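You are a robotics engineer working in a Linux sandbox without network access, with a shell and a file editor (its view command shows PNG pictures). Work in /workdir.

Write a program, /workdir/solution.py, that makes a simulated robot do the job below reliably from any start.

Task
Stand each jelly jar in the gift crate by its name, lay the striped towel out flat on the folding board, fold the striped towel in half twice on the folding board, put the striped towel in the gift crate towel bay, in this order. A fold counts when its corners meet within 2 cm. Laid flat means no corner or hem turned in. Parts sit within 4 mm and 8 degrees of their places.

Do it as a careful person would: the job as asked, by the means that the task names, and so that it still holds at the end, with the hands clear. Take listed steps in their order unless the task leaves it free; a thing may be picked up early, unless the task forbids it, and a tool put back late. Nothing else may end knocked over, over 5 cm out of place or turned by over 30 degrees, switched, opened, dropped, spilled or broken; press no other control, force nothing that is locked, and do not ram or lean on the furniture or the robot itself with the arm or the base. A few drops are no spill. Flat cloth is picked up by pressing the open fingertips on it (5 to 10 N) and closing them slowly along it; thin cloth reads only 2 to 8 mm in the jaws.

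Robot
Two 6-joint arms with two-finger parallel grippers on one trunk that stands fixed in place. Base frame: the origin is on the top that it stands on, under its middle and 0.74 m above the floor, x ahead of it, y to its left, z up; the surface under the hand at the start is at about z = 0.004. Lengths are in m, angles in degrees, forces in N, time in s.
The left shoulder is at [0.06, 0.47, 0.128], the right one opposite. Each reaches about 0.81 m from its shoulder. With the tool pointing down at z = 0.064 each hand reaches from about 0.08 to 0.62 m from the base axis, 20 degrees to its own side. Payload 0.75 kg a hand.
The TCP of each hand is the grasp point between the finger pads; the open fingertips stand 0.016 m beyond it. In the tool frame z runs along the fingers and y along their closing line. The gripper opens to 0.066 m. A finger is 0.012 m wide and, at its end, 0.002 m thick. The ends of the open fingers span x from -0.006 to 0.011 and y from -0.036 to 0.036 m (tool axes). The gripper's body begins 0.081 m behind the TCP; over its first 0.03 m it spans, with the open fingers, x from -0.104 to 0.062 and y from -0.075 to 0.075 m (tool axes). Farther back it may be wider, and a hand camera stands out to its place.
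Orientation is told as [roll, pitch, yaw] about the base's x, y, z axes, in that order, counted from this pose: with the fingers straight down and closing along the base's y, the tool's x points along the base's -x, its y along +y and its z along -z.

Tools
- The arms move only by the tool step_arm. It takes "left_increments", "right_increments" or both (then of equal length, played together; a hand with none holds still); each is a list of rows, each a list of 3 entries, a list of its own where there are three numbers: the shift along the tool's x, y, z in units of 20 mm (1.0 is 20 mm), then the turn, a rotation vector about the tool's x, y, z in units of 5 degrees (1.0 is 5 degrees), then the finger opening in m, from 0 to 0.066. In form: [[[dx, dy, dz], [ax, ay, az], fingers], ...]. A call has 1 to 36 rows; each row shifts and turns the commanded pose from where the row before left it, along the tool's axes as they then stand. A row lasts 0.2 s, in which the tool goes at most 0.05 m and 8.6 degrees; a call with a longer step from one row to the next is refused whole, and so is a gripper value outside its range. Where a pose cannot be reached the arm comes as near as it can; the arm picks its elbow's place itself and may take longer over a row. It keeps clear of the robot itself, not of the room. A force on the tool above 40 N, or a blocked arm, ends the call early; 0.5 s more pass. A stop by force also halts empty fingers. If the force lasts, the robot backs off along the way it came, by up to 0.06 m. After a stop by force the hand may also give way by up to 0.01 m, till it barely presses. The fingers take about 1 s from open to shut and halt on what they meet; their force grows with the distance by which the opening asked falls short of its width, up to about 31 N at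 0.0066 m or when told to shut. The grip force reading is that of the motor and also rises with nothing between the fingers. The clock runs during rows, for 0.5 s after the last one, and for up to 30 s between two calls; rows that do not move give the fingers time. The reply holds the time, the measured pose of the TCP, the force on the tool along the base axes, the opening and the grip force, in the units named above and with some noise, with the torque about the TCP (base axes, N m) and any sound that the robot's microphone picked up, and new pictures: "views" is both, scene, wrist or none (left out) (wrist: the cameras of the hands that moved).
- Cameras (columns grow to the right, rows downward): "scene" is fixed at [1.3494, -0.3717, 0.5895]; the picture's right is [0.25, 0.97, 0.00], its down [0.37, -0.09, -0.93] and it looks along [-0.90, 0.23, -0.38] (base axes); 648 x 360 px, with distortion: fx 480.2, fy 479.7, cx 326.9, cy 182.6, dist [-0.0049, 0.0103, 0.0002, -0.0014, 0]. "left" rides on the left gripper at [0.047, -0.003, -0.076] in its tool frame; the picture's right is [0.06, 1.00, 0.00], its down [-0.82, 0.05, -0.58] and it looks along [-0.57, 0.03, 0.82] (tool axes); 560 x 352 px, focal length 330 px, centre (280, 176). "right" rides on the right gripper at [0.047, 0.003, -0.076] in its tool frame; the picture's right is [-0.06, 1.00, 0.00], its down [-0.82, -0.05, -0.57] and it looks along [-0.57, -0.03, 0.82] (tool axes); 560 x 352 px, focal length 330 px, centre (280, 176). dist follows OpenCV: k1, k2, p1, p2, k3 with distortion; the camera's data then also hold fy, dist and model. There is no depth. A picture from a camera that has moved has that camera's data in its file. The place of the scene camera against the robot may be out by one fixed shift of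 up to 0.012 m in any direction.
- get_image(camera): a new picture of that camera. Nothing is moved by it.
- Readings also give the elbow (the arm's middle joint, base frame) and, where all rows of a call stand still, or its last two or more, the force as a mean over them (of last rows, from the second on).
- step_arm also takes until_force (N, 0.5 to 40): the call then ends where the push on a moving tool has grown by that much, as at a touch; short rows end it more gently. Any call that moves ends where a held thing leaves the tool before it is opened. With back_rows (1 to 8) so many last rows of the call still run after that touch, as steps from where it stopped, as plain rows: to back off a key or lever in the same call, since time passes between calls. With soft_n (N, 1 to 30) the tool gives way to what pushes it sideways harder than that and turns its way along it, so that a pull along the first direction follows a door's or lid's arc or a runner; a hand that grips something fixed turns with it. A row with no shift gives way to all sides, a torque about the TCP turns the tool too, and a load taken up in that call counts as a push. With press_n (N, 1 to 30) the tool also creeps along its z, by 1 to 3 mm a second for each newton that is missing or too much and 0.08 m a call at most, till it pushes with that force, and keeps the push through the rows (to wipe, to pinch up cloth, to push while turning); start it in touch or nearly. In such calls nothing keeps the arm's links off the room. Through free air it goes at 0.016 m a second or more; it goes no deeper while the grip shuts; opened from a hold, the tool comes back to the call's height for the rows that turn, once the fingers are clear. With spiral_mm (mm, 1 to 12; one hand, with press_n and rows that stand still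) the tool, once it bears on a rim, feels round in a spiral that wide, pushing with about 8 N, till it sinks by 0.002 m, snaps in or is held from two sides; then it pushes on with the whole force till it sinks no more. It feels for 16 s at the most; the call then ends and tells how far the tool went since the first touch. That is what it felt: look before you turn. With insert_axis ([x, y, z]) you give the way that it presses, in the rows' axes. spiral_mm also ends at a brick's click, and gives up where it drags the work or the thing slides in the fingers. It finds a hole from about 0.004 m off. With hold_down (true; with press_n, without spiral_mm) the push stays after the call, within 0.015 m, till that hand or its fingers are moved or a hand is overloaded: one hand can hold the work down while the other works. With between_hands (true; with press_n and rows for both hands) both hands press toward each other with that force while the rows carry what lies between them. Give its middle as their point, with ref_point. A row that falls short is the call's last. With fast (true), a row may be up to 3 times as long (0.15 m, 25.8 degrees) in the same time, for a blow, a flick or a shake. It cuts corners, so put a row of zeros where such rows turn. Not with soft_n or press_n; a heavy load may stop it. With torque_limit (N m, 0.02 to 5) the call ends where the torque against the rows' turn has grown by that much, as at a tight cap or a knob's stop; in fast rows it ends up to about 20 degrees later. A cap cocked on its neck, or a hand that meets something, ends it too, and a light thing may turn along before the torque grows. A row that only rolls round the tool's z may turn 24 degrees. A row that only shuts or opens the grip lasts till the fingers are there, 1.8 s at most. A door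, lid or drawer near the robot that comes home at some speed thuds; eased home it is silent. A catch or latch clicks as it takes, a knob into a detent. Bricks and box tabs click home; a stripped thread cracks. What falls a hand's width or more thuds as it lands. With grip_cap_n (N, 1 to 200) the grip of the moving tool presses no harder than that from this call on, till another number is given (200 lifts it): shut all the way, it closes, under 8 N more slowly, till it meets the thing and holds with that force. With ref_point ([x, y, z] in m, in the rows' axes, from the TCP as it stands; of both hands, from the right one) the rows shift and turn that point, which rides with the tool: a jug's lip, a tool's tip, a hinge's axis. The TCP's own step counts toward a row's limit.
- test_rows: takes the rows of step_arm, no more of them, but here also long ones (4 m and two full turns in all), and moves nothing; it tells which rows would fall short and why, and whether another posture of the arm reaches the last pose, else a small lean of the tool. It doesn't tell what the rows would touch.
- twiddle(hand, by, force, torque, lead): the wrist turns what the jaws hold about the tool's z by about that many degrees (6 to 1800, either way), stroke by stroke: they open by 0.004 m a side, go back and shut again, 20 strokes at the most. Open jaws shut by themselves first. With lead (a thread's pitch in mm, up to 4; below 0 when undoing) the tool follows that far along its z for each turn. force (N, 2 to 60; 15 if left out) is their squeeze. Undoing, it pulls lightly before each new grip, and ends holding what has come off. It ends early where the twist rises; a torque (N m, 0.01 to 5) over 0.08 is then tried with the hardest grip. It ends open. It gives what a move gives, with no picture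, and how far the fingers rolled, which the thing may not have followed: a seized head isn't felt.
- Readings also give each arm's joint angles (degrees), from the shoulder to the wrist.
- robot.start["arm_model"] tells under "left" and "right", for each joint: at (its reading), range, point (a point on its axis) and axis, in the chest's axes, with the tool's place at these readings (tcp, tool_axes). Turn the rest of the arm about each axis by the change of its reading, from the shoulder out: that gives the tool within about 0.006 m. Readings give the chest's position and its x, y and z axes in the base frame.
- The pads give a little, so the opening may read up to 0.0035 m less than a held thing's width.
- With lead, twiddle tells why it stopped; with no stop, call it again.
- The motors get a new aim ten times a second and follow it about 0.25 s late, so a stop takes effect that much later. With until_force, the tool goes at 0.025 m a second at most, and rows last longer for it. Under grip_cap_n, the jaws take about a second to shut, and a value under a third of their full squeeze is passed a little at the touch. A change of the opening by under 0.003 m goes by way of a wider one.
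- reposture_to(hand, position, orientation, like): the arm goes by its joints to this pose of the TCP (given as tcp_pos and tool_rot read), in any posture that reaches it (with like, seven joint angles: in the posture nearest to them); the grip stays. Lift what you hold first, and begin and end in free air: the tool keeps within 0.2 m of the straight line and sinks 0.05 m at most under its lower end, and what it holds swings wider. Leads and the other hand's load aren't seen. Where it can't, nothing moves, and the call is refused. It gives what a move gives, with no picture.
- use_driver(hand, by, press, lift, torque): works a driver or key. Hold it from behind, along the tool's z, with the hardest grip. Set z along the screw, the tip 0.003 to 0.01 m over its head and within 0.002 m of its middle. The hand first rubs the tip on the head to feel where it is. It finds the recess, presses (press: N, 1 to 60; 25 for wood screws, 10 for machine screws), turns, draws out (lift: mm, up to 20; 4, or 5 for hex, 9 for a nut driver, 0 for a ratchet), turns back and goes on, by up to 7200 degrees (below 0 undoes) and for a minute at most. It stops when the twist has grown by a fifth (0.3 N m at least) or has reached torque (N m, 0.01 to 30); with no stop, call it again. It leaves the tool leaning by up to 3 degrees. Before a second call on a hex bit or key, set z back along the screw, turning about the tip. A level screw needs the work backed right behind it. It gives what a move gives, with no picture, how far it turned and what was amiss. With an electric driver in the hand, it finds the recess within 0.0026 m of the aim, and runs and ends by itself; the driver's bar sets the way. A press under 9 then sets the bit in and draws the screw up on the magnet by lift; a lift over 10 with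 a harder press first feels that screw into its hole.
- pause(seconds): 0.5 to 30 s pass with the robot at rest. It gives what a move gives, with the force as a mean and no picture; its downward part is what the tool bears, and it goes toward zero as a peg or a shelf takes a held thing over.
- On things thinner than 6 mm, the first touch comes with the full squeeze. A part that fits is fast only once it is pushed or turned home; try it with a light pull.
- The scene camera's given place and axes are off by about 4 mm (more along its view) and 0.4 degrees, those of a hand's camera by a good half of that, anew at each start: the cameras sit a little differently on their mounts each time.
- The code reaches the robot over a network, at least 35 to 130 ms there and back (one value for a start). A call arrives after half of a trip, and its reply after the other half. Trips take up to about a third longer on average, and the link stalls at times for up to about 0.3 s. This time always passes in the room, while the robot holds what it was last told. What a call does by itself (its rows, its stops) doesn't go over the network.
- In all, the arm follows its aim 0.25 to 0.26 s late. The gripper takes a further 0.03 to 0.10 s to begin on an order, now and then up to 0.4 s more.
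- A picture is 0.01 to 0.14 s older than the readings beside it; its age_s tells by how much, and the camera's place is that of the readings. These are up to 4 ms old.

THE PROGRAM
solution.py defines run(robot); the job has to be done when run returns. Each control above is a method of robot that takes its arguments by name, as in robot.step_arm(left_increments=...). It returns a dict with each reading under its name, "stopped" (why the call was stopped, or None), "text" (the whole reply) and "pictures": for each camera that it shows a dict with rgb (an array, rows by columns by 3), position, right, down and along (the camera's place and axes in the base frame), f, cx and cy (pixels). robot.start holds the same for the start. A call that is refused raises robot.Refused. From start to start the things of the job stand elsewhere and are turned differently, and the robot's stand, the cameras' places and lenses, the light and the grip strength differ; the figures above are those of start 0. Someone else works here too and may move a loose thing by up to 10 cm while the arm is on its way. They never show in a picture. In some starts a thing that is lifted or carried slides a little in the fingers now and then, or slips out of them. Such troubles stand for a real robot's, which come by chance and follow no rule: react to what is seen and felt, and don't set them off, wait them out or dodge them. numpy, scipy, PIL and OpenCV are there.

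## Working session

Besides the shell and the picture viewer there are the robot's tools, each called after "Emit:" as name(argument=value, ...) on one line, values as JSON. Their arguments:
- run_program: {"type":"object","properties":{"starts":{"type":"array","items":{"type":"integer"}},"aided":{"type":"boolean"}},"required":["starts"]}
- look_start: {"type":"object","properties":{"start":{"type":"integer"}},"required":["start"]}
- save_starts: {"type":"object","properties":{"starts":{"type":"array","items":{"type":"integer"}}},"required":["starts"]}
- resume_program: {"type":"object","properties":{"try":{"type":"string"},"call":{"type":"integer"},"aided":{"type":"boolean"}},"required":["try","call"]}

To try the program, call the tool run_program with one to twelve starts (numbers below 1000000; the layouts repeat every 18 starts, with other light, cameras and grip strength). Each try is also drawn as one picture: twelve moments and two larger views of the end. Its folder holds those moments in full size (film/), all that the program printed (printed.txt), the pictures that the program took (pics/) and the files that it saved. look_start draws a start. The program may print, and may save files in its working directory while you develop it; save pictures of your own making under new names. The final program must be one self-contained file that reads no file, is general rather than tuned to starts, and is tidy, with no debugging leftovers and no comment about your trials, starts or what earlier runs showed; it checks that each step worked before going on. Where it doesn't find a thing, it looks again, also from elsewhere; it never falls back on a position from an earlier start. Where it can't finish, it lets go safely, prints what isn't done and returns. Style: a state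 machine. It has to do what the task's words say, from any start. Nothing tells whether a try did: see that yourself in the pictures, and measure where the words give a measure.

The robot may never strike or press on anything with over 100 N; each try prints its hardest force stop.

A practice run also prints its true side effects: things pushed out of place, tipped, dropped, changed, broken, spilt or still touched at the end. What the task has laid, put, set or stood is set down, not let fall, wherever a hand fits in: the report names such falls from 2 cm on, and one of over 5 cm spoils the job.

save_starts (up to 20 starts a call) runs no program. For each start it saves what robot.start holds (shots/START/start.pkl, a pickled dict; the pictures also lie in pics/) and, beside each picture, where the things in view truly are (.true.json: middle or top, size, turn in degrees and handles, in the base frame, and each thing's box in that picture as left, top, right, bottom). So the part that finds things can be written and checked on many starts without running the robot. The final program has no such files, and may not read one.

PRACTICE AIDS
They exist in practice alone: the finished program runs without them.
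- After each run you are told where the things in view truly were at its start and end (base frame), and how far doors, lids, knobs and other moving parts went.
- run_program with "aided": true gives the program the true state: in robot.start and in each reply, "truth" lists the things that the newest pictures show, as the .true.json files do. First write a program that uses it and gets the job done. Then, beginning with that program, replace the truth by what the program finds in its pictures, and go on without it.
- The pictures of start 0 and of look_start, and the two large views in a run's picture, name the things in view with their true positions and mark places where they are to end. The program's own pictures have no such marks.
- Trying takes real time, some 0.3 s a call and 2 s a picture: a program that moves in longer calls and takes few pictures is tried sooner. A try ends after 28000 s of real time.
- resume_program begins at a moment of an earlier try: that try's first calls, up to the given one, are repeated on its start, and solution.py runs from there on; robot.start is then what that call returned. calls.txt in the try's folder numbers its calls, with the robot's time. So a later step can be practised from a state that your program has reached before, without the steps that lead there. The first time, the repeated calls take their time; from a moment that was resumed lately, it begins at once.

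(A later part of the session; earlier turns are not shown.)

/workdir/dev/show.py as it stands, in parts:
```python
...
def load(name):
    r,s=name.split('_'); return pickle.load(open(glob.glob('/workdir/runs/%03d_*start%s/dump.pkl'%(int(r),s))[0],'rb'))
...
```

```bash
cd /workdir/dev; cat parts/40_outline.py parts/60_spread.py
```

```text
# ---------------------------------------------------------------- seeing the towel

# A point of the outline that sticks out. `flaw` tells in degrees how far it is from a true corner of the
# towel, which is square and has one edge, the long one, along the stripes.
Tip = namedtuple("Tip", "at inward angle flaw long_edge")


def finger_mask(views):
    """The pixels that the open fingers cover: those that are dark in all these views of one hand."""
    dark = np.max([view.rgb.max(axis=2) for view in views], axis=0) < 95
    return cv2.dilate(cv2.morphologyEx(np.uint8(dark), cv2.MORPH_OPEN, disc(2)), disc(5)) > 0


def biggest_part(mask, counted):
    """The connected part of a mask that has the most counted cells, without holes."""
    parts, count = ndimage.label(mask)
    if not count:
        return np.zeros(mask.shape, bool)
    return ndimage.binary_fill_holes(parts == 1 + np.bincount(parts[counted], minlength=2)[1:].argmax())


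def stripes_in(rgb, where):
    """Heading of the stripes in a raster, and how well they agree on it (0 to 1)."""
    whiteness = ndimage.gaussian_filter(np.minimum((rgb[..., 0] + 4) / (rgb[..., 2] + 4), 1), 1.0)
    along_rows, along_columns = (slope[where] for slope in np.gradient(whiteness))
    slopes = (along_rows + 1j * along_columns) ** 2
    return np.degrees(np.angle(slopes.sum())) / 2 + 90, abs(slopes.sum()) / max(abs(slopes).sum(), 1e-9)


class Hanging:
    """The towel as the scene camera sees it hang from the hands, on the upright plane (y, z) through them."""

    def __init__(self, view, hands):
        middle = np.mean(hands, axis=0)
        grid = Grid((middle[1], middle[2] / 2 + 0.02), (0.2, middle[2] / 2), 0.002)
        points = np.insert(grid.points(), 0, middle[0], axis=-1)
        self.rgb = view.colours(view.project(points))
        red, green, blue = np.moveaxis(ndimage.gaussian_filter(self.rgb, (1, 1, 0)), -1, 0)
        before_pole = abs(unit((points - view.at)[..., :2]) @ [view.at[1], -view.at[0]]) < 0.022
        blue = (blue > np.where(before_pole, 1.9, 1.15) * red + 6) & (blue > green)
        joined = cv2.morphologyEx(np.uint8(blue), cv2.MORPH_CLOSE, disc(7)) > 0
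        self.mask = joined & biggest_part(cv2.dilate(np.uint8(joined), disc(13)), blue)
        y, z = grid.place(np.argwhere(self.mask)).T
        self.length = middle[2] - z.min(initial=middle[2]) + 0.012         # with the white hem
        self.sag = middle[2] - z[abs(y - middle[1]) < 0.015].max(initial=0.0)
        self.stripes = wrap(stripes_in(self.rgb, cv2.erode(np.uint8(self.mask), disc(5)) > 0)[0], 180)


class Outline:
    """The towel as seen from above, from one or more views. Where views overlap, the first counts."""

    def __init__(self, views, centre, half=0.35, z=BOARD_TOP + 0.002, cell=0.001):
        self.grid = Grid(centre, half, cell)
        self.rgb = np.zeros(self.grid.shape + (3,), np.float32)
        self.seen = np.zeros(self.grid.shape, bool)
        for view in views:
            pixels = view.project(at_height(self.grid.points(), z)).astype(np.float32)
            free = np.pad(np.ones(np.subtract(view.rgb.shape[:2], 4), np.uint8), 2)
            if view.arm:
                free[view.arm.fingers] = 0
            new = (cv2.remap(free, pixels, None, cv2.INTER_NEAREST) > 0) & ~self.seen
            self.rgb[new] = view.colours(pixels)[new]
            self.seen |= new
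        red, green, blue = np.moveaxis(self.rgb + 4, -1, 0)
        self.blue = self.seen & (blue > 1.25 * red) & (blue > 1.05 * green) & (blue > 35)
        self.blue = cv2.morphologyEx(np.uint8(self.blue), cv2.MORPH_OPEN, disc(1)) > 0
        from_blue = ndimage.distance_transform_edt(~self.blue) * cell
        table = (from_blue > 0.01) & (from_blue < 0.04) & is_table(self.rgb)
        palest_table = np.percentile((blue / red)[table], 98) if table.sum() > 50 else 0.0
        white = self.seen & (blue > max(0.76, palest_table + 0.05) * red) & (blue > 70)
        cloth = np.uint8(self.blue | (white & (from_blue < 0.01)))
        cloth = cv2.morphologyEx(cloth, cv2.MORPH_CLOSE, disc(round(0.003 / cell)))
        self.mask = biggest_part(cloth, self.blue)
        self.area = self.mask.sum() * cell ** 2
        self.points = self.grid.place(np.argwhere(self.mask))
        self.hidden = ndimage.distance_transform_edt(self.seen) * cell     # distance to what is not seen

    def border(self):
        """The outline's points in order, and whether each is a true edge rather than the end of the view."""
        contours, _ = cv2.findContours(np.uint8(self.mask), cv2.RETR_EXTERNAL, cv2.CHAIN_APPROX_NONE)
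        index = max(contours, key=len)[:, 0, ::-1]
        return self.grid.place(index), self.hidden[tuple(index.T)] > 0.004

    def stripes(self, point, radius):
        near = length(self.grid.points() - point) < radius
        return stripes_in(self.rgb, near & (cv2.erode(np.uint8(self.mask), disc(4)) > 0))

    def tips(self, radius=0.025):
        """The corners of the outline, best first."""
        if self.area < 0.001:
            return []
        points, true_edge = self.border()
        kernel = disc(round(radius / self.grid.cell)).astype(np.float32)
        cover = cv2.filter2D(np.float32(self.mask | ~self.seen), -1, kernel / kernel.sum())
        angles = 360 * self.grid.read(cover, points)
        sharpest = ndimage.minimum_filter1d(angles, round(1.6 * radius / self.grid.cell), mode="wrap")
        tips = []
        for i in sorted(np.flatnonzero((angles == sharpest) & (angles < 155) & true_edge), key=angles.__getitem__):
            if all(length(points[i] - tip.at) > 0.02 for tip in tips):
                tips.append(self.tip(np.roll(points, -i, axis=0)))
        return sorted(tips, key=lambda tip: tip.flaw)

    def tip(self, points):
        """The tip at the first of the outline's points, from the straight lines of its two edges."""
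        middles, ways, bends = [], [], []
        for side in (points[:60], points[:-61:-1]):
            away = np.maximum.accumulate(length(side - points[0]))
            edge = side[(away > 0.006) & (away < 0.036)] if away[-1] > 0.012 else side
            way, across = np.linalg.svd(edge - edge.mean(axis=0), full_matrices=False)[2]
            middles.append(edge.mean(axis=0))
            ways.append(way * np.sign(way @ (middles[-1] - points[0])))
            bends.append(np.std(edge @ across))
        angle = abs(wrap(heading(ways[0]) - heading(ways[1])))
        at = middles[0] + ways[0] * np.linalg.lstsq(np.transpose([ways[0], -ways[1]]), middles[1] - middles[0])[0][0]
        blunt = length(at - points[0])
        at = at if blunt < 0.006 else points[0]
        inward = unit(unit(middles[0] - at) + unit(middles[1] - at))
        stripes, clear = self.stripes(at + 0.02 * inward, 0.028)
        askew = [abs(wrap(heading(way) - stripes, 180)) for way in ways]
        flaw = 0.7 * abs(angle - 90) + min(askew) + 60 * (1 - clear) + 5000 * sum(bends) + 1000 * min(blunt, 0.01)
        return Tip(at, inward, angle, flaw, ways[int(np.argmin(askew))])
# ---------------------------------------------------------------- spreading the towel

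def edge_grip(way):
    """How to grip a corner so as to gather the start of its edge that leads about this way."""
    def grip(tip):
        edges = [toward(heading(tip.long_edge) + angle) for angle in (0, 90, 180, 270)]
        along = max(edges, key=lambda edge: edge @ way)
        return corner_grip(tip, along if tip.flaw < 35 and along @ way > 0.85 else way)
    return grip


class Rectangle:
    """The rectangle, square to the stripes, round a towel that lies open or folded."""

    def __init__(self, outline):
        yaw = wrap(outline.stripes(outline.points.mean(axis=0), 0.3)[0] - 90, 180)
        low, high = np.percentile(Frame(np.zeros(2), yaw).local(outline.points), [0.2, 99.8], axis=0)
        self.frame, self.size = Frame(Frame(np.zeros(2), yaw).place((low + high) / 2), yaw), high - low
        self.corners = self.frame.corners(self.size / 2)        # from near right round to near left
        self.across, self.along = toward(yaw), toward(yaw + 90)
        tips = outline.tips()
        self.tips = [min(tips, key=lambda tip: length(tip.at - corner)) for corner in self.corners]
        self.gaps = np.array([length(tip.at - corner) for tip, corner in zip(self.tips, self.corners)])
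        points, true_edge = outline.border()
        self.border = self.frame.local(points)
        self.dents = (self.size / 2 - abs(self.border)).min(axis=1)
        self.share, self.whole = outline.area / TOWEL.prod(), true_edge.mean() > 0.97

    def is_flat(self):
        """Whether it is the whole towel, with no corner or hem turned in."""
        return (self.whole and self.share > 0.955 and max(self.gaps.max(), self.dents.max()) < 0.012
                and (abs(self.size - TOWEL) < 0.01).all())

    def worse_side(self):
        """1 if the far long edge is the more turned in, -1 if the near one."""
        return np.sign(self.border[self.dents.argmax(), 0])

    def margin(self, frame, half):
        """How far it stays inside another rectangle."""
        return (half - abs(frame.local(self.corners))).min()


class Spreader:
    """Gets the towel from a heap to flat, one handling at a time.

    However the towel hangs, its lowest point is a corner, and hung from that one it is the opposite corner.
    Held by those two and laid down it makes a triangle, which shows a third one. Held by a long edge it
    hangs, and lies, flat.
    """

    DIAGONAL = length(TOWEL)
    TIP_GRIP = 0.045        # of each edge, gathered by a pinch across a corner

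    def __init__(self, cloth):
        self.cloth, self.rig, self.board = cloth, cloth.rig, cloth.board
        self.tried = []     # places of the tips that gave no hold
        self.draws = 0      # since it was last laid down
        self.relays = 0     # since it was last hung up
        self.place = Frame(self.board.place([0.0, 0.008]), self.board.yaw)

    def hang(self, tip):
        """Lift the towel by this tip with the right hand. Returns how far it hangs down, or None."""
        cloth, right = self.cloth, self.rig.right
        if not cloth.take({right: (tip, tip_grip)}):
            self.tried.append(tip.at)
            return None
        self.tried, self.relays, inward = [], 0, heading(tip.inward)
        easy = min((90, -90), key=lambda way: abs(wrap(way - inward)))
        if not cloth.carry({right: [(*right.goal.at[:2], 0.12, inward), (0.3, -0.4, 0.33, inward), (0.29, -0.42, 0.455, easy)]}):
            cloth.put_down([right])
            return None
        self.rig.go(right, Goal(), rest=3)
        return np.clip(Hanging(self.rig.look(), [right.pose.at]).length, 0.26, 0.39)

    def hand_over(self, hang):
        """Brush the hanging towel over the board so that its lowest tip trails, and take that with the left hand."""
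        cloth, (left, right) = self.cloth, self.rig.arms
        x, y = 0.23, min(self.board.centre[1] + 0.19, 0.03)
        run = 0.27 + 0.65 * (hang - 0.25)
        path = [(0.0, max(hang + 0.03, 0.4)), (0.0, hang + 0.02), (0.12, hang - 0.035), (0.25, hang - 0.15), (run, 0.08)]
        if cloth.carry({right: [(x, y - gone, z, 90) for gone, z in path]}):
            self.rig.go(right, Goal(None, tool_axes(yaw_and_lean(right.goal.axes)[0], 25, 90)))
            expected = np.array([x, y - 0.07])
            for _ in range(2):
                tips = cloth.overview(expected, left, 0.28, (-90,), -10).tips()
                tips = [tip for tip in tips if length(tip.at - expected) < 0.13 and tip.inward[1] < -0.3
                        and tip.at[1] > y - run + 0.17 and cloth.pinch_pose(left, tip_grip(tip))]
                if tips and cloth.take({left: (max(tips, key=lambda tip: tip.at[1] - tip.flaw / 4000), tip_grip)}):
                    return cloth.holds(right)
        return False

    def lay(self, holds, sense, depth, end):
        """Lay what hangs `depth` below both hands toward +x (1) or -x (-1), till the hands are at x = `end`.

        `holds` gives each hand's y and the heading of its ridge.
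        """
        start = 0.145 if sense > 0 else min(end + depth + 0.08, 0.48)
        here = np.mean([arm.goal.at[0] for arm in holds])
        rise = [(here, max(0.12, self.rig.left.goal.at[2])), ((here + start) / 2, depth + 0.05), (start, depth + 0.04)]
        descent = [(start + 0.04 * (end - start), depth + 0.02), (start + 0.3 * (end - start), depth - 0.025),
                   (end - sense * 0.025, 0.035), (end, 0.013)]
        for path in (rise, descent):
            held = self.cloth.carry({arm: [(x, y, z, ridge) for x, z in path] for arm, (y, ridge) in holds.items()})
            if not held:
                return False
            self.rig.settle(list(holds), 0.003, 1)
            self.rig.look()  # DBG
        return True

    def open_diagonal(self):
        """Lay the towel as a triangle, trade the right corner for the long edge's other end, and lay it flat."""
        cloth, (left, right) = self.cloth, self.rig.arms
        end, span = self.board.centre[1] + 0.165, self.DIAGONAL - 0.08
        if not cloth.carry({left: [(0.28, end, z, -90) for z in (0.14, 0.28)],
                            right: [(0.28, end - 0.21, z, 90) for z in (0.14, 0.28)]}):
            return False
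        cloth.carry({right: [(0.28, end - 0.25, 0.28, 90)]}, 0.1)
        taut = self.rig.go(right, cloth.held(right, np.array([0.28, end - span, 0.28]), 90), until_force=12)
        holds = {left: (end, -90), right: (right.goal.at[1] + (0.015 if taut else 0), 90)}
        dbg('STRETCH', taut, end - holds[right][0], left.width, right.width)  # DBG
        # The flap whose long edge leads from the left hand has to come to lie on top.
        sense = -1 if Hanging(self.rig.look(), [left.pose.at, right.pose.at]).stripes > 0 else 1
        x = 0.19 if sense < 0 else 0.41
        if not self.lay(holds, sense, 0.21, x) or end - holds[right][0] < span - 0.06:
            return False
        cloth.release([right])
        expected = np.array([x - sense * 0.19, end - 0.25])
        for _ in range(2):
            tips = cloth.overview(np.array([0.3, end - 0.24]), distance=0.4).tips()
            tips = [tip for tip in tips if length(tip.at - expected) < 0.1]
            apex = min(tips, key=lambda tip: tip.flaw + 500 * length(tip.at - expected), default=None)
            dbg('APEX', sense, expected, apex)  # DBG
            if apex is None:
                break
            if cloth.take({right: (apex, edge_grip(toward(heading(left.goal.at[:2] - apex.at) - 90 * sense)))}):
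                return self.lay_flat(-sense, by_tip=True)
        return False

    def lay_flat(self, sense, by_tip=False):
        """Lay the towel by the long edge that the hands hold, somewhat beyond its place.

        Sliding it back from there draws out the hem, which tends to come down turned under.
        """
        cloth, (left, right) = self.cloth, self.rig.arms
        x, y = self.place.centre
        holds = {arm: (y + arm.side * (TOWEL[1] / 2 - 0.018), -90 * arm.side) for arm in (left, right)}
        if by_tip:
            holds[left] = (y + TOWEL[1] / 2 - self.TIP_GRIP, -90 - 35 * sense)
        depth = TOWEL[0] - (self.TIP_GRIP if by_tip else cloth.GATHERED)
        if not self.lay(holds, sense, depth, max(x + sense * (depth - TOWEL[0] / 2 + 0.085), 0.135)):
            return False
        cloth.release([left, right])
        self.draws = 0
        return True

    def draw(self, box, side, beyond):
        """Draw the open towel by the corners of one long edge, and them apart, to so far beyond its place."""
        left, right = self.rig.arms
        tips = dict(zip((right, left), (box.tips[1], box.tips[2]) if side > 0 else (box.tips[0], box.tips[3])))
        spots = {arm: box.frame.local(tip.at) - [side * 0.018, arm.side * 0.02] for arm, tip in tips.items()}
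        end = side * (box.size[0] / 2 + beyond - 0.012)
        targets = {arm: self.place.place([end, spot[1] + arm.side * 0.012]) for arm, spot in spots.items()}
        nearest = np.array([0.125, -np.inf])     # to the pole
        self.draws += 1
        return self.cloth.drag({arm: box.frame.place(spot) for arm, spot in spots.items()},
                               {arm: np.maximum(target, nearest) for arm, target in targets.items()})

    def smooth(self, box):
        """Take a turned-in edge out past the board's rim, which combs it open as the towel is drawn back."""
        astray = self.place.local(box.frame.centre)[0]
        if abs(astray) > 0.02 if box.is_flat() else box.worse_side() * astray > 0.035:
            return self.draw(box, -np.sign(astray), 0.0)
        return self.draw(box, box.worse_side(), 0.065)

    def doubt(self, tip):
        return tip.flaw + 60 * sum(length(tip.at - at) < 0.03 for at in self.tried)

    def open_edge(self, tips):
        """The best pair of corners that show a whole long edge across the board, with the sense to lay it in."""
        left, right = self.rig.arms
        choices = []
        for a in tips:
            for b in tips:
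                along = unit(a.at - b.at)
                across = toward(heading(along) - 90) * np.sign(a.inward @ toward(heading(along) - 90))
                fits = (0.28 < length(a.at - b.at) < 0.38 and along[1] > 0.6 and b.inward @ across > 0.2
                        and a.long_edge @ along < -0.8 and b.long_edge @ along > 0.8)
                wanted = {left: (a, edge_grip(across)), right: (b, edge_grip(across))}
                if fits and all(self.cloth.pinch_pose(arm, grip(tip)) for arm, (tip, grip) in wanted.items()):
                    choices.append((self.doubt(a) + self.doubt(b), wanted, -int(np.sign(across[0]))))
        return min((choice for choice in choices if choice[0] < 110), key=lambda choice: choice[0], default=[None] * 3)[1:]

    def handle(self, outline):
        """Do the most useful thing to the towel as it lies. Returns its rectangle if it is flat on the board already."""
        cloth, (left, right) = self.cloth, self.rig.arms
        tips, share = outline.tips(), outline.area / TOWEL.prod()
        dbg('HANDLE', round(share, 2), [(t.at, round(t.flaw)) for t in tips])  # DBG
        if share > 0.72:
            box = Rectangle(outline)
            dbg('OPEN', box.frame, box.size, np.round(box.gaps, 3), 'dent %.3f' % box.dents.max(), box.worse_side(), box.whole, pairs(self.rig))  # DBG
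            astray = length(box.corners - self.place.corners(box.size / 2)).max()
            if box.is_flat() and astray < 0.03 and box.margin(self.board, BOARD_HALF) > 0.002:
                self.draws = self.relays = 0
                return box
            nearly = share > 0.82 and box.gaps.max() < 0.04 and self.draws < 3
            if (nearly or box.is_flat() and self.draws < 6) and abs(box.frame.yaw) < 25 and self.smooth(box):
                return None
        wanted, sense = self.open_edge(tips if share > 0.62 and self.relays < 2 else [])
        if wanted:
            self.relays += 1
            if not cloth.take(wanted):
                self.tried += [tip.at for tip, _ in wanted.values()]
            elif not self.lay_flat(sense):
                cloth.put_down([left, right])
            return None
        tips = [tip for tip in tips if cloth.pinch_pose(right, tip_grip(tip))]
        if not tips:
            raise Trouble("no corner of the towel is in reach")
        middle = outline.points.mean(axis=0)
        hang = self.hang(min(tips, key=lambda tip: self.doubt(tip) - 500 * length(tip.at - middle)))
        dbg('HANG', hang)  # DBG
        if hang and not (self.hand_over(hang) and self.open_diagonal()):
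            cloth.put_down([left, right])
        return None
```

```bash
cd /workdir/dev; cat parts/80_job.py common.py debug.py e10.py build.py show.py
```

```text
# ---------------------------------------------------------------- the job

class Job:
    """The state machine. Each state does one thing, checks what came of it and names the next state."""

    # How often each state may be entered, and what is still not done in it.
    STEPS = ("stand the jars in the crate", "lay the towel flat", "fold the towel twice", "put the towel in the bay")
    STATES = {"survey": (3, 0), "jars": (24, 0), "spread": (80, 1), "fold_lengthwise": (12, 2), "fold_across": (9, 2),
              "stow": (7, 3), "take_out": (8, 1), "check": (4, 3)}

    def __init__(self, robot):
        self.rig = Rig(robot)
        self.board = self.jar_work = self.cloth = self.spreader = self.folder = None
        self.likely = None      # where to look for the towel first
        self.box = None         # the rectangle round the towel, flat or folded

    def survey(self):
        """Find the board, and calibrate both arms on it."""
        rig = self.rig
        for arm in rig.arms:
            rig.park(arm)
        views = [rig.look()]
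        board = find_board(views[0]) or find_board(rig.look(rig.right))
        if board is None:
            raise Trouble("the folding board is not seen")
        plans = {rig.left: [(-105, 0, 0.35, 0.1), (-75, 15, 0.35, 0), (-60, 0, 0.42, 0.1)],
                 rig.right: [(-15, -25, 0.35, 0), (90, 15, 0.35, -0.05), (150, -35, 0.35, -0.05)]}
        for arm, plan in plans.items():
            rig.make_way(arm)
            for yaw, lean, distance, aside in plan:
                rig.travel(arm, arm.viewpoint(at_height(board.place([0, aside]), BOARD_TOP), yaw, lean, distance))
                views.append(rig.look(arm))
            arm.fingers = finger_mask(views[-len(plan):])
        self.board, agreeing = calibrate(rig, views, board)
        dbg('board', self.board, agreeing)  # DBG
        if np.median(agreeing) < 40:
            raise Trouble("the board's edges are not seen clearly")
        self.jar_work, self.cloth = Jars(rig, self.board), Cloth(rig, self.board)
        self.spreader, self.folder = Spreader(self.cloth), Folder(self.cloth)
        self.likely = self.board.place([0.05, -0.29])
        return "jars"

    def jars(self):
        """Stand one more jar in the crate."""
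        work = self.jar_work
        if work.crate is None:
            work.survey_crate()
        if work.to_do:
            work.search()
            work.move_one()
        return "jars" if work.to_do else "spread"

    def spread(self):
        """Handle the towel once, unless it is seen to lie flat on the board."""
        outline = self.cloth.find(self.likely)
        self.likely = self.board.centre
        self.box = self.spreader.handle(outline)
        return "fold_lengthwise" if self.box else "spread"

    def measure(self, outline, size):
        """Keep the folded towel's rectangle. Tells whether it has this size, with no layer standing out."""
        self.box = Rectangle(outline) if outline.area > 0.012 else None
        dbg('RESULT', size, pairs(self.rig), self.box and ('| size', self.box.size, 'gaps', self.box.gaps.round(3), 'dent %.3f' % self.box.dents.max(), self.box.frame))  # DBG
        return bool(self.box) and (abs(self.box.size - size) < self.TOLERANCE).all()

    TOLERANCE = 0.022

    def fold_lengthwise(self):
        if not self.folder.fold_lengthwise(self.box):
            return "spread"
        self.rig.make_way(self.rig.right)
        outline = self.cloth.overview(self.board.place([-0.03, 0.01]))
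        return "fold_across" if self.measure(outline, TOWEL / [2, 1]) else "spread"

    def fold_across(self):
        end = self.folder.fold_across(self.box)
        if end is None:
            return "spread"
        outline = self.cloth.overview(end - [0, 0.06], distance=0.34)
        return "stow" if self.measure(outline, TOWEL / 2) else "spread"

    def stow(self):
        self.rig.make_way(self.rig.left)
        return "check" if self.folder.stow(self.box, self.jar_work.crate) else "take_out"

    def in_bay(self):
        return self.cloth.overview(self.jar_work.crate.place(BAY), self.rig.left, 0.34, (-90,))

    def take_out(self):
        """Bring a towel that does not lie well in the bay back to the board."""
        outline, crate = self.in_bay(), self.jar_work.crate
        if (abs(crate.local(outline.points)) < CRATE_HALF).all(axis=1).sum() < 300:
            return "spread"
        self.folder.take_out(outline, crate)
        return "take_out"

    def check(self):
        """See that the towel lies folded in its bay and that all jars still stand."""
        if not self.measure(self.in_bay(), TOWEL / 2):
            return "take_out"
        self.jar_work.survey_crate()
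        return "jars" if self.jar_work.to_do else "done"

    def free_hands(self):
        """Set down whatever is held, and take the hands out of the way."""
        for arm in self.rig.arms:
            if self.jar_work and self.jar_work.holds(arm):
                self.jar_work.set_down(arm)
        if self.cloth:
            self.cloth.put_down(self.rig.arms)
        for arm in sorted(self.rig.arms, key=lambda arm: -arm.side * arm.goal.at[1]):
            self.rig.go(arm, Goal(at_height(arm.goal.at, max(arm.goal.at[2], 0.12))))
            self.rig.park(arm)


def run(robot):
    job, state, entered = Job(robot), "survey", Counter()
    while state != "done":
        most, step = job.STATES[state]
        entered[state] += 1
        if entered[state] > most:
            print("Giving up. Not done:", "; ".join(job.STEPS[step:]))
            break
        try:
            dbg('STATE', state, robot.t)  # DBG
            if job.stop(state): break  # DBG
            state = getattr(job, state)()
        except (Trouble, robot.Refused) as trouble:
            print(f"Trouble in {state}: {trouble}")
            dbg(_tb.format_exc())  # DBG
            job.free_hands()
            state = state if state in ("survey", "jars", "take_out") else "take_out" if step == 3 else "spread"
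    job.free_hands()
import os
START=int(os.getcwd().split('start')[-1].split('_')[0]) if 'start' in os.getcwd() else -1
def survey(rig):
    scene=rig.look(); board=find_board(scene); views=[scene]
    L,R=rig.left,rig.right
    rig.park(L,R)
    for arm,plan in((L,[(-105,0,.35,.1),(-75,15,.35,0),(-60,0,.42,.1)]),(R,[(-15,-25,.35,0),(90,15,.35,-.05),(150,-35,.35,-.05)])):
        for yaw,lean,dist,dy in plan:
            rig.travel(arm,arm.viewpoint(at_height(board.place([0,dy]),BOARD_TOP),yaw,lean,dist)); views.append(rig.look(arm))
        if arm is L: rig.park(arm)
        arm.fingers=finger_mask(views[-3:])
    board,n=calibrate(rig,views,board)
    dbg('board',board,n)
    return board
def true_corners(rig):
    return np.array(rig.robot.truth['striped towel']['own_corners'])
def restore(rig,name):
    import glob,re
    r,s=name.split('_'); d=glob.glob('/workdir/runs/%03d_*start%s'%(int(r),s))[0]
    if os.path.exists(d+'/state.pkl'): st=_pickle.load(open(d+'/state.pkl','rb'))
    else:
        D=_pickle.load(open(d+'/dump.pkl','rb')); V=D['views']
        class W: pass
        def w(v): x=W(); x.rgb=cv2.imdecode(v['png'],1); return x
        m=re.search(r'board Frame\(centre=array\(\[(.*),(.*)\]\), yaw=np.float64\((.*?)\)',open(d+'/dbg.txt').read())
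        st=dict(errors=V[-1]['errors'],fingers={n:finger_mask([w(v) for v in V if v['cam']==n][:3]) for n in('left','right')},board=([float(m[1]),float(m[2])],float(m[3])))
    for a in rig.arms:
        a.errors=st['errors'][a.name]; a.fingers=st['fingers'][a.name]; a.goal=a.pose; a.opening=SHUT if a.width<0.02 else a.width
    _pickle.dump(st,open('state.pkl','wb'))
    return Frame(np.array(st['board'][0]),st['board'][1])
def pairs(rig):
    t=rig.robot.truth.get('striped towel')
    if not t: return ''
    C=true_corners(rig); d=lambda a,b:'%d-%d %s'%(a,b,((C[a]-C[b])*1e3).round().astype(int).tolist())
    return ' '.join(d(a,b) for a,b in((0,1),(3,2),(0,3),(1,2)))+' spread %.0f open %.2f top %.0f c0 %s'%(1e3*max(length(a-b) for a in C for b in C),t['lies_open'],1e3*t['top_z'],C[0].tolist())
def st(a): p=a.pose; return 'tilt %.2f z %.1f Fz %.1f Tx %.2f xy %s w %.1f'%(np.degrees(np.arcsin(p.axes[2,1])),p.at[2]*1e3,a.force[2],a.twist,p.at[:2].round(4),a.width*1e3)
def TRUE(rig,f):
    t=rig.robot.truth.get(f+' jelly jar'); return t and (t['centre'],t['tilt'],t['foot_top_z'])
import pickle as _pickle, time as _time, traceback as _tb, sys as _sys
np.set_printoptions(precision=4,suppress=True,linewidth=200)
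_F=open('dbg.txt','w')
def dbg(*a):
    _F.write(' '.join(str(x) for x in a)+'\n'); _F.flush()
class Spy:
    def __init__(s,robot):
        s._r=robot; s.start=robot.start; s.Refused=robot.Refused; s.n=0; s.t=0; s.truth={}; s.log=[]; s.views=[]; s._take(robot.start)
    def _take(s,r):
        for t in r.get('truth',[]) or []: s.truth[t['name']]=t
        s.t=r.get('time',s.t)
    def __getattr__(s,name):
        f=getattr(s._r,name)
        def g(**kw):
            r=f(**kw); s.n+=1; s._take(r); s.last=r
            fr=_sys._getframe(1); names=[]
            while fr and len(names)<3:
                if fr.f_code.co_name not in('move','go','look','<dictcomp>','<genexpr>','_look'): names.append(fr.f_code.co_name)
                fr=fr.f_back
            s.where='<'.join(names)
            if name=='get_image':
                t=s.truth.get('striped towel',{}) if r.get('truth') else {}
                dbg('#%d t%.0f PIC%d'%(s.n,s.t,len(s.views)),kw['camera'],s.where,t.get('own_corners',''),t.get('lies_open',''),t.get('top_z',''))
            else:
                hs=[h for h in('left','right') if h+'_increments' in kw or kw.get('hand')==h]
                dbg('#%d t%.0f'%(s.n,s.t),s.where,{k:v for k,v in kw.items() if 'incr' not in k and k!='views'} or '',*['%s%d %s %s F%s w%s'%(h[0].upper(),len(kw.get(h+'_increments',[])),r[h+'_tcp_pos'],r[h+'_tool_rot'],r[h+'_ft_force'],r[h+'_grip_width']) for h in hs],r['stopped'] or '',*[l for l in r['text'].split('\n') if not l.startswith(('time','left_','right_','chest','left joints','right joints')) and l!=r['stopped']])
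            s.log.append({k:v for k,v in r.items() if k not in('pictures','text')})
            return r
        return g
_look0=Rig.look
def _look(self,arm=None,*a,**k):
    v=_look0(self,arm,*a,**k); r=self.robot
    r.views.append(dict(n=r.n,t=r.t,where=r.where,cam=arm.name if arm else 'scene',png=cv2.imencode('.png',v.rgb)[1],view={k:(tuple(x) if k=='told' else x) for k,x in v.__dict__.items() if k not in('rgb','arm') and not k.startswith('_')},
        truth={t['name']:t for t in r.last.get('truth',[]) or []},poses={x.name:(*x.pose,x.width) for x in self.arms},errors={x.name:x.errors for x in self.arms}))
    return v
Rig.look=_look
def harness(fn):
    def run(robot):
        s=Spy(robot); t0=_time.time()
        try: fn(s)
        except Exception as e:
            dbg(_tb.format_exc()); print('EXC',repr(e))
        finally:
            dbg('real time',round(_time.time()-t0))
            _pickle.dump(dict(views=s.views,log=s.log,start={k:v for k,v in robot.start.items() if k!='pictures'}),open('dump.pkl','wb'))
    return run
def draw(o,name,pts=(),tips=True):
    im=np.uint8(o.rgb[...,::-1]).copy()
    cs,_=cv2.findContours(np.uint8(o.mask),cv2.RETR_EXTERNAL,cv2.CHAIN_APPROX_NONE); cv2.drawContours(im,cs,-1,(0,255,0),1)
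    px=lambda p:tuple(int(round(x)) for x in o.grid.index(p)[::-1])
    for t in (o.tips() if tips else []):
        cv2.line(im,px(t.at),px(t.at+0.025*t.inward),(0,0,255),2); cv2.line(im,px(t.at),px(t.at+0.03*t.long_edge),(0,255,255),2); cv2.putText(im,'%d'%t.flaw,px(t.at-0.02*t.inward),0,0.6,(255,0,255),2)
    for p in pts: cv2.circle(im,px(np.asarray(p)),5,(0,255,255),2)
    cv2.imwrite('o_%s.png'%name,im)
exec(open('/workdir/dev/common.py').read())
LIMIT=640
def stop(job,state):
    t=job.rig.robot.t
    if state=='jars' and not hasattr(job,'k'):
        k=job.k=START//18+START%18; F=job.folder
        F.SENSE,F.LEAN=((1,0),(-1,30))[k%2]; F.INSET=(0.028,0.052)[k//2%2]; F.PRESS=(None,4)[k%3==0]
        dbg('VARIANT',F.SENSE,F.INSET,F.PRESS)
    if state!=getattr(job,'last',None): print('%s@%d'%(state,t),end=' '); job.last=state
    return state in('spread','take_out') and t>LIMIT
Job.stop=stop
run=harness(run)
"""build.py [exp]: concatenates parts into solution.py; with an experiment file it adds the debug wrapper."""
import glob,sys,os
D=os.path.dirname(os.path.abspath(__file__))
def core(): return "\n\n".join(open(f).read() for f in sorted(glob.glob(D+'/parts/*.py')))
if __name__=='__main__':
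    s=core(); open(D+'/core.py','w').write(s)
    if len(sys.argv)>1 and sys.argv[1]!='final':
        s+="\n\n"+open(D+'/debug.py').read()+"\n\n"+open(D+'/'+sys.argv[1]).read()
    if sys.argv[1:]==['final']: s=''.join(l for l in s.splitlines(True) if '# DBG' not in l)
    if len(sys.argv)>1:
        compile(s,'solution.py','exec'); open(D+'/../solution.py','w').write(s); print(len(s.splitlines()),'lines')
"""show.py run_start [pics a-b or list] [cols] [scale] [cam]"""
import sys,glob,pickle,cv2,numpy as np
from mont import montage
def load(name):
    r,s=name.split('_'); return pickle.load(open(glob.glob('/workdir/runs/%03d_*start%s/dump.pkl'%(int(r),s))[0],'rb'))
def rgb(v): return cv2.imdecode(v['png'],1)
if __name__=='__main__':
    ims=[];lab=[]
    for name in sys.argv[1].split(','):
        V=load(name)['views']; idx=[]
        for p in (sys.argv[2] if len(sys.argv)>2 else '7:').split(','):
            if ':' in p: a,b=p.split(':'); idx+=list(range(len(V)))[slice(int(a) if a else None,int(b) if b else None)]
            elif p.lstrip('-').isdigit(): idx+=[int(p)%len(V)] if int(p)<len(V) else []
            else: idx+=[i for i,v in enumerate(V) if p in v['where']]
        for i in idx:
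            if len(sys.argv)>5 and V[i]['cam'] not in sys.argv[5]: continue
            ims.append(rgb(V[i])[...,::-1]); lab.append('%s p%d t%.0f %s %s'%(name,i,V[i]['t'],V[i]['cam'][0],V[i]['where'].split('<')[0]))
    montage(ims,int(sys.argv[3]) if len(sys.argv)>3 else 4,labels=lab,scale=float(sys.argv[4]) if len(sys.argv)>4 else 0.55)
```

```bash
cd /workdir/dev; for s in 8 9 11 5; do echo == $s; grep -E 'VARIANT|^STATE (fold|stow|check)|WIDTHS|^UP|^DOWN|LOOSE|RESULT|LIFTED' ../runs/022_*start$s/dbg.txt | cut -c1-210; done; python show.py 22_8 'lay<finish,lay<stow,fold,iron,stow' 4 0.6 >/dev/null; python - <<'E'
from show import *
V=load('22_8')['views']
for i,v in enumerate(V):
    if v['t']>330: print(i,round(v['t']),v['cam'],v['where'])
E
```

```text
== 8
VARIANT 1 0.028 None
DOWN [-0.0008 -0.0005  0.0049]
DOWN [ 0.0004 -0.0005  0.0052]
DOWN [ 0.0006 -0.0007  0.0043]
DOWN [-0.0001 -0.0005  0.0047]
STATE fold_lengthwise 461.0
WIDTHS [0.0018, 0.0022] 0-1 [213, 1, -3] 3-2 [220, -1, -6] 0-3 [9, -349, 4] 1-2 [16, -351, 1] spread 418 open 0.85 top 34 c0 [0.411, -0.309, 0.009]
UP 0-1 [18, -6, -2] 3-2 [19, -3, -1] 0-3 [26, -350, -1] 1-2 [27, -347, 0] spread 356 open 0.11 top 156 c0 [0.174, -0.318, 0.028]
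DOWN 0-1 [3, -2, -13] 3-2 [16, -3, -4] 0-3 [4, -352, 0] 1-2 [17, -353, 9] spread 356 open 0.49 top 33 c0 [0.215, -0.315, 0.005]
LOOSE 0-1 [3, -2, -12] 3-2 [16, -4, -5] 0-3 [4, -352, 0] 1-2 [17, -354, 7] spread 357 open 0.51 top 23 c0 [0.215, -0.315, 0.005]
RESULT [0.127 0.354] 0-1 [2, -2, -12] 3-2 [16, -3, -4] 0-3 [4, -352, 0] 1-2 [18, -353, 8] spread 356 open 0.51 top 21 c0 [0.215, -0.315, 0.005] ('| size', array([0.1316, 0.3539]), 'gaps', array([0.004, 0.004, 0
STATE fold_across 509.2
WIDTHS 0.004 0-1 [2, -2, -11] 3-2 [16, -2, -4] 0-3 [5, -317, -1] 1-2 [19, -317, 6] spread 320 open 0.46 top 42 c0 [0.215, -0.293, 0.005]
UP 0-1 [-5, 22, -2] 3-2 [25, 2, -1] 0-3 [-8, -17, -2] 1-2 [22, -37, -1] spread 43 open 0.07 top 206 c0 [0.21, -0.198, 0.027]
DOWN 0-1 [8, 0, -12] 3-2 [37, -12, -2] 0-3 [-18, -3, 0] 1-2 [11, -15, 10] spread 39 open 0.26 top 33 c0 [0.211, -0.155, 0.005]
LOOSE 0-1 [9, 0, -11] 3-2 [37, -13, -1] 0-3 [-18, -2, 0] 1-2 [10, -15, 10] spread 39 open 0.27 top 33 c0 [0.211, -0.155, 0.005]
RESULT [0.127 0.177] 0-1 [9, -2, -13] 3-2 [36, -12, -2] 0-3 [-16, -1, 0] 1-2 [11, -11, 11] spread 38 open 0.27 top 33 c0 [0.213, -0.153, 0.005] ('| size', array([0.1319, 0.1852]), 'gaps', array([0.006, 0.012, 0
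STATE stow 547.6
WIDTHS 0.0057 0-1 [4, -13, -8] 3-2 [34, -16, 0] 0-3 [-25, 14, 1] 1-2 [5, 11, 9] spread 41 open 0.22 top 47 c0 [0.187, -0.125, 0.006]
LIFTED 0-1 [-1, 11, -10] 3-2 [19, 9, 2] 0-3 [-15, -13, 20] 1-2 [5, -15, 32] spread 41 open 0.08 top 214 c0 [0.172, -0.012, 0.071]
UP 0-1 [12, 0, -8] 3-2 [8, -17, 5] 0-3 [-12, 15, 20] 1-2 [-16, -2, 33] spread 40 open 0.08 top 186 c0 [0.263, 0.267, 0.043]
DOWN 0-1 [-5, 1, -10] 3-2 [-9, -26, 2] 0-3 [14, 19, 0] 1-2 [10, -8, 12] spread 28 open 0.22 top 47 c0 [0.307, 0.269, 0.009]
STATE check 579.9
RESULT [0.127 0.177] 0-1 [-3, 1, -10] 3-2 [-9, -26, 2] 0-3 [14, 19, 0] 1-2 [8, -8, 12] spread 28 open 0.24 top 49 c0 [0.308, 0.268, 0.009] ('| size', array([0.1302, 0.1741]), 'gaps', array([0.009, 0.122, 0.009,
== 9
VARIANT -1 0.028 4
DOWN [0.0005 0.0004 0.0061]
DOWN [0.0001 0.0015 0.0054]
DOWN [0.0001 0.0002 0.0053]
DOWN [-0.0008  0.0001  0.0072]
STATE fold_lengthwise 478.3
WIDTHS [0.002, 0.0022] 0-1 [215, -2, 4] 3-2 [219, 2, 0] 0-3 [6, -354, 5] 1-2 [10, -350, 1] spread 418 open 0.86 top 33 c0 [0.407, -0.316, 0.01]
UP 0-1 [8, -9, 3] 3-2 [0, -5, 2] 0-3 [-1, -354, -1] 1-2 [-9, -350, -2] spread 359 open 0.12 top 155 c0 [0.356, -0.315, 0.029]
DOWN 0-1 [-1, -5, 8] 3-2 [3, -7, 0] 0-3 [14, -354, 5] 1-2 [18, -356, -3] spread 361 open 0.50 top 33 c0 [0.316, -0.314, 0.013]
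LOOSE 0-1 [-1, -5, 7] 3-2 [3, -7, 1] 0-3 [15, -354, 4] 1-2 [19, -356, -2] spread 361 open 0.51 top 19 c0 [0.316, -0.314, 0.012]
RESULT [0.127 0.354] 0-1 [0, -4, 7] 3-2 [1, -7, 0] 0-3 [17, -353, 4] 1-2 [18, -356, -3] spread 360 open 0.52 top 15 c0 [0.317, -0.312, 0.012] ('| size', array([0.1306, 0.3587]), 'gaps', array([0.002, 0.002, 0.0
STATE fold_across 531.5
WIDTHS 0.002 0-1 [1, 6, 8] 3-2 [6, -20, -2] 0-3 [17, -317, 6] 1-2 [22, -343, -4] spread 344 open 0.47 top 41 c0 [0.314, -0.294, 0.013]
UP 0-1 [33, -11, 17] 3-2 [44, -67, 13] 0-3 [7, -19, -2] 1-2 [18, -75, -6] spread 101 open 0.11 top 203 c0 [0.301, -0.206, 0.022]
DOWN 0-1 [97, 36, 10] 3-2 [42, -31, 9] 0-3 [19, -16, 0] 1-2 [-36, -83, -1] spread 104 open 0.25 top 61 c0 [0.312, -0.155, 0.015]
LOOSE 0-1 [96, 38, 2] 3-2 [45, -37, 0] 0-3 [16, -9, 2] 1-2 [-35, -84, 0] spread 103 open 0.26 top 59 c0 [0.312, -0.154, 0.007]
RESULT [0.127 0.177] 0-1 [99, 40, 2] 3-2 [45, -37, 0] 0-3 [17, -5, 2] 1-2 [-37, -82, 0] spread 107 open 0.26 top 60 c0 [0.313, -0.15, 0.007] ('| size', array([0.168 , 0.1989]), 'gaps', array([0.007, 0.047, 0.01
== 11
VARIANT -1 0.052 None
DOWN [ 0.0006 -0.0009  0.0052]
DOWN [-0.0013  0.0017  0.0069]
DOWN [ 0.0002 -0.0001  0.0059]
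DOWN [0.0001 0.0011 0.0056]
STATE fold_lengthwise 261.2
WIDTHS [0.0017, 0.002] 0-1 [-212, 8, 0] 3-2 [-201, 6, -8] 0-3 [-8, 352, 0] 1-2 [3, 350, -8] spread 415 open 0.83 top 44 c0 [0.197, 0.039, 0.005]
UP 0-1 [-9, 10, 1] 3-2 [-11, 12, -4] 0-3 [-32, 344, -5] 1-2 [-34, 346, -10] spread 359 open 0.09 top 154 c0 [0.342, 0.045, 0.026]
DOWN 0-1 [-7, 11, 3] 3-2 [-1, 10, -5] 0-3 [-17, 349, -5] 1-2 [-11, 348, -13] spread 360 open 0.49 top 26 c0 [0.307, 0.046, 0.009]
LOOSE 0-1 [-7, 11, 3] 3-2 [-1, 9, -5] 0-3 [-19, 350, -3] 1-2 [-13, 348, -11] spread 360 open 0.51 top 19 c0 [0.306, 0.043, 0.009]
RESULT [0.127 0.354] 0-1 [-6, 9, 2] 3-2 [0, 9, -5] 0-3 [-18, 350, -3] 1-2 [-12, 350, -10] spread 360 open 0.52 top 17 c0 [0.306, 0.045, 0.009] ('| size', array([0.1266, 0.3567]), 'gaps', array([0.004, 0.004, 0.
STATE fold_across 309.5
WIDTHS 0.002 0-1 [-8, 20, 4] 3-2 [0, -2, -4] 0-3 [-19, 338, -2] 1-2 [-11, 316, -10] spread 339 open 0.47 top 32 c0 [0.3, 0.035, 0.009]
UP 0-1 [-65, 59, -17] 3-2 [-53, 1, -20] 0-3 [-33, 84, 1] 1-2 [-21, 26, -2] spread 122 open 0.12 top 204 c0 [0.241, -0.128, 0.01]
DOWN 0-1 [-56, 37, 0] 3-2 [-83, -49, -8] 0-3 [-3, 87, 0] 1-2 [-30, 1, -8] spread 97 open 0.29 top 48 c0 [0.239, -0.117, 0.005]
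LOOSE 0-1 [-56, 37, 0] 3-2 [-83, -49, -8] 0-3 [-3, 87, 0] 1-2 [-30, 1, -8] spread 97 open 0.30 top 48 c0 [0.239, -0.117, 0.005]
RESULT [0.127 0.177] 0-1 [-56, 37, 0] 3-2 [-84, -49, -7] 0-3 [-3, 87, 0] 1-2 [-31, 1, -7] spread 97 open 0.31 top 48 c0 [0.239, -0.117, 0.005] ('| size', array([0.1929, 0.2053]), 'gaps', array([0.048, 0.048, 0.
== 5
VARIANT -1 0.028 None
DOWN [-0.0001 -0.0005  0.0059]
DOWN [-0.0002 -0.0007  0.0061]
DOWN [-0.0034  0.001   0.031 ]
DOWN [ 0.0006 -0.0004  0.0062]
DOWN [-0.0018 -0.0005  0.0075]
STATE fold_lengthwise 618.6
WIDTHS [0.003, 0.0023] 0-1 [196, -4, 2] 3-2 [185, -5, -7] 0-3 [-7, -352, 3] 1-2 [-18, -353, -6] spread 403 open 0.79 top 59 c0 [0.399, -0.363, 0.008]
UP 0-1 [9, -2, 26] 3-2 [41, -1, 17] 0-3 [-35, -349, 3] 1-2 [-3, -348, -6] spread 351 open 0.14 top 160 c0 [0.346, -0.355, 0.053]
DOWN 0-1 [-19, -2, 4] 3-2 [-13, 4, 6] 0-3 [-15, -354, -2] 1-2 [-9, -348, 0] spread 354 open 0.47 top 37 c0 [0.286, -0.358, 0.009]
LOOSE 0-1 [-19, -2, 4] 3-2 [-14, 3, 6] 0-3 [-14, -353, -2] 1-2 [-9, -348, 0] spread 353 open 0.51 top 24 c0 [0.286, -0.358, 0.009]
RESULT [0.127 0.354] 0-1 [-19, -1, 4] 3-2 [-17, 3, 9] 0-3 [-11, -352, -5] 1-2 [-9, -348, 0] spread 352 open 0.51 top 23 c0 [0.285, -0.356, 0.009] ('| size', array([0.1263, 0.3543]), 'gaps', array([0.005, 0.005,
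STATE fold_across 667.9
WIDTHS 0.003 0-1 [1, 19, 4] 3-2 [-17, 4, 7] 0-3 [20, -275, -3] 1-2 [2, -290, 0] spread 295 open 0.43 top 51 c0 [0.32, -0.306, 0.009]
UP 0-1 [0, -8, 26] 3-2 [-14, 6, -5] 0-3 [19, -17, 29] 1-2 [5, -3, -2] spread 39 open 0.10 top 219 c0 [0.312, -0.228, 0.066]
DOWN 0-1 [19, -3, 0] 3-2 [-7, -6, -2] 0-3 [40, -11, 0] 1-2 [14, -14, -2] spread 41 open 0.23 top 45 c0 [0.345, -0.155, 0.005]
LOOSE 0-1 [21, -4, 0] 3-2 [-7, -6, -2] 0-3 [42, -13, 0] 1-2 [14, -15, -2] spread 44 open 0.25 top 43 c0 [0.347, -0.157, 0.005]
RESULT [0.127 0.177] 0-1 [16, -5, 0] 3-2 [-7, -6, -2] 0-3 [37, -13, 0] 1-2 [14, -14, -2] spread 39 open 0.26 top 43 c0 [0.342, -0.155, 0.005] ('| size', array([0.1488, 0.1789]), 'gaps', array([0.025, 0.014, 0.0
STATE stow 705.3
WIDTHS 0.0034 0-1 [12, 12, 0] 3-2 [-15, -8, 0] 0-3 [35, 25, 0] 1-2 [8, 5, 0] spread 43 open 0.22 top 47 c0 [0.344, -0.111, 0.005]
LIFTED 0-1 [22, 2, 24] 3-2 [-14, 1, -7] 0-3 [44, -1, 32] 1-2 [8, -2, 1] spread 54 open 0.09 top 212 c0 [0.305, -0.011, 0.06]
UP 0-1 [-3, -18, 21] 3-2 [3, 13, -6] 0-3 [-8, -33, 26] 1-2 [-2, -2, -1] spread 43 open 0.08 top 195 c0 [0.273, 0.066, 0.04]
DOWN 0-1 [22, -25, 0] 3-2 [3, 14, 0] 0-3 [10, -44, 0] 1-2 [-9, -5, 0] spread 45 open 0.24 top 47 c0 [0.308, 0.054, 0.007]
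STATE check 751.0
RESULT [0.127 0.177] 0-1 [24, -26, 0] 3-2 [3, 15, 0] 0-3 [12, -46, 0] 1-2 [-9, -5, 0] spread 48 open 0.26 top 43 c0 [0.312, 0.05, 0.007] ('| size', array([0.1565, 0.1776]), 'gaps', array([0.026, 0.019, 0.004, 0
52 335 right view<find<spread
53 337 right close_look<take<hang
54 356 scene hang<handle<spread
55 367 left view<overview<hand_over
56 369 left close_look<take<hand_over
57 389 scene open_diagonal<handle<spread
58 392 scene lay<open_diagonal<handle
59 396 scene lay<open_diagonal<handle
60 403 right view<overview<open_diagonal
61 408 right close_look<take<open_diagonal
62 422 scene lay<lay_flat<open_diagonal
63 426 scene lay<lay_flat<open_diagonal
64 438 right view<find<spread
65 440 right view<find<spread
66 461 right view<find<spread
67 480 left fold_lengthwise<fold_lengthwise<run
68 480 right fold_lengthwise<fold_lengthwise<run
69 485 scene lay<finish<fold_lengthwise
70 489 scene lay<finish<fold_lengthwise
71 495 scene iron<finish<fold_lengthwise
72 509 right view<overview<fold_lengthwise
73 525 right fold_across<fold_across<run
74 529 scene lay<finish<fold_across
75 534 scene lay<finish<fold_across
76 539 scene iron<finish<fold_across
77 548 right view<overview<fold_across
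78 564 left stow<stow<run
79 567 scene stow<stow<run
80 572 scene lay<stow<stow
81 576 scene lay<stow<stow
82 579 left stow<stow<run
83 582 left view<overview<in_bay
84 586 left look_down<survey_crate<check
85 588 left look_down<survey_crate<check
```

```bash
cd /workdir/dev; python show.py 22_8 '66,68,69,70,72,73,74,75,77,78,80,83' 3 0.9
```

```text
(no output)
```

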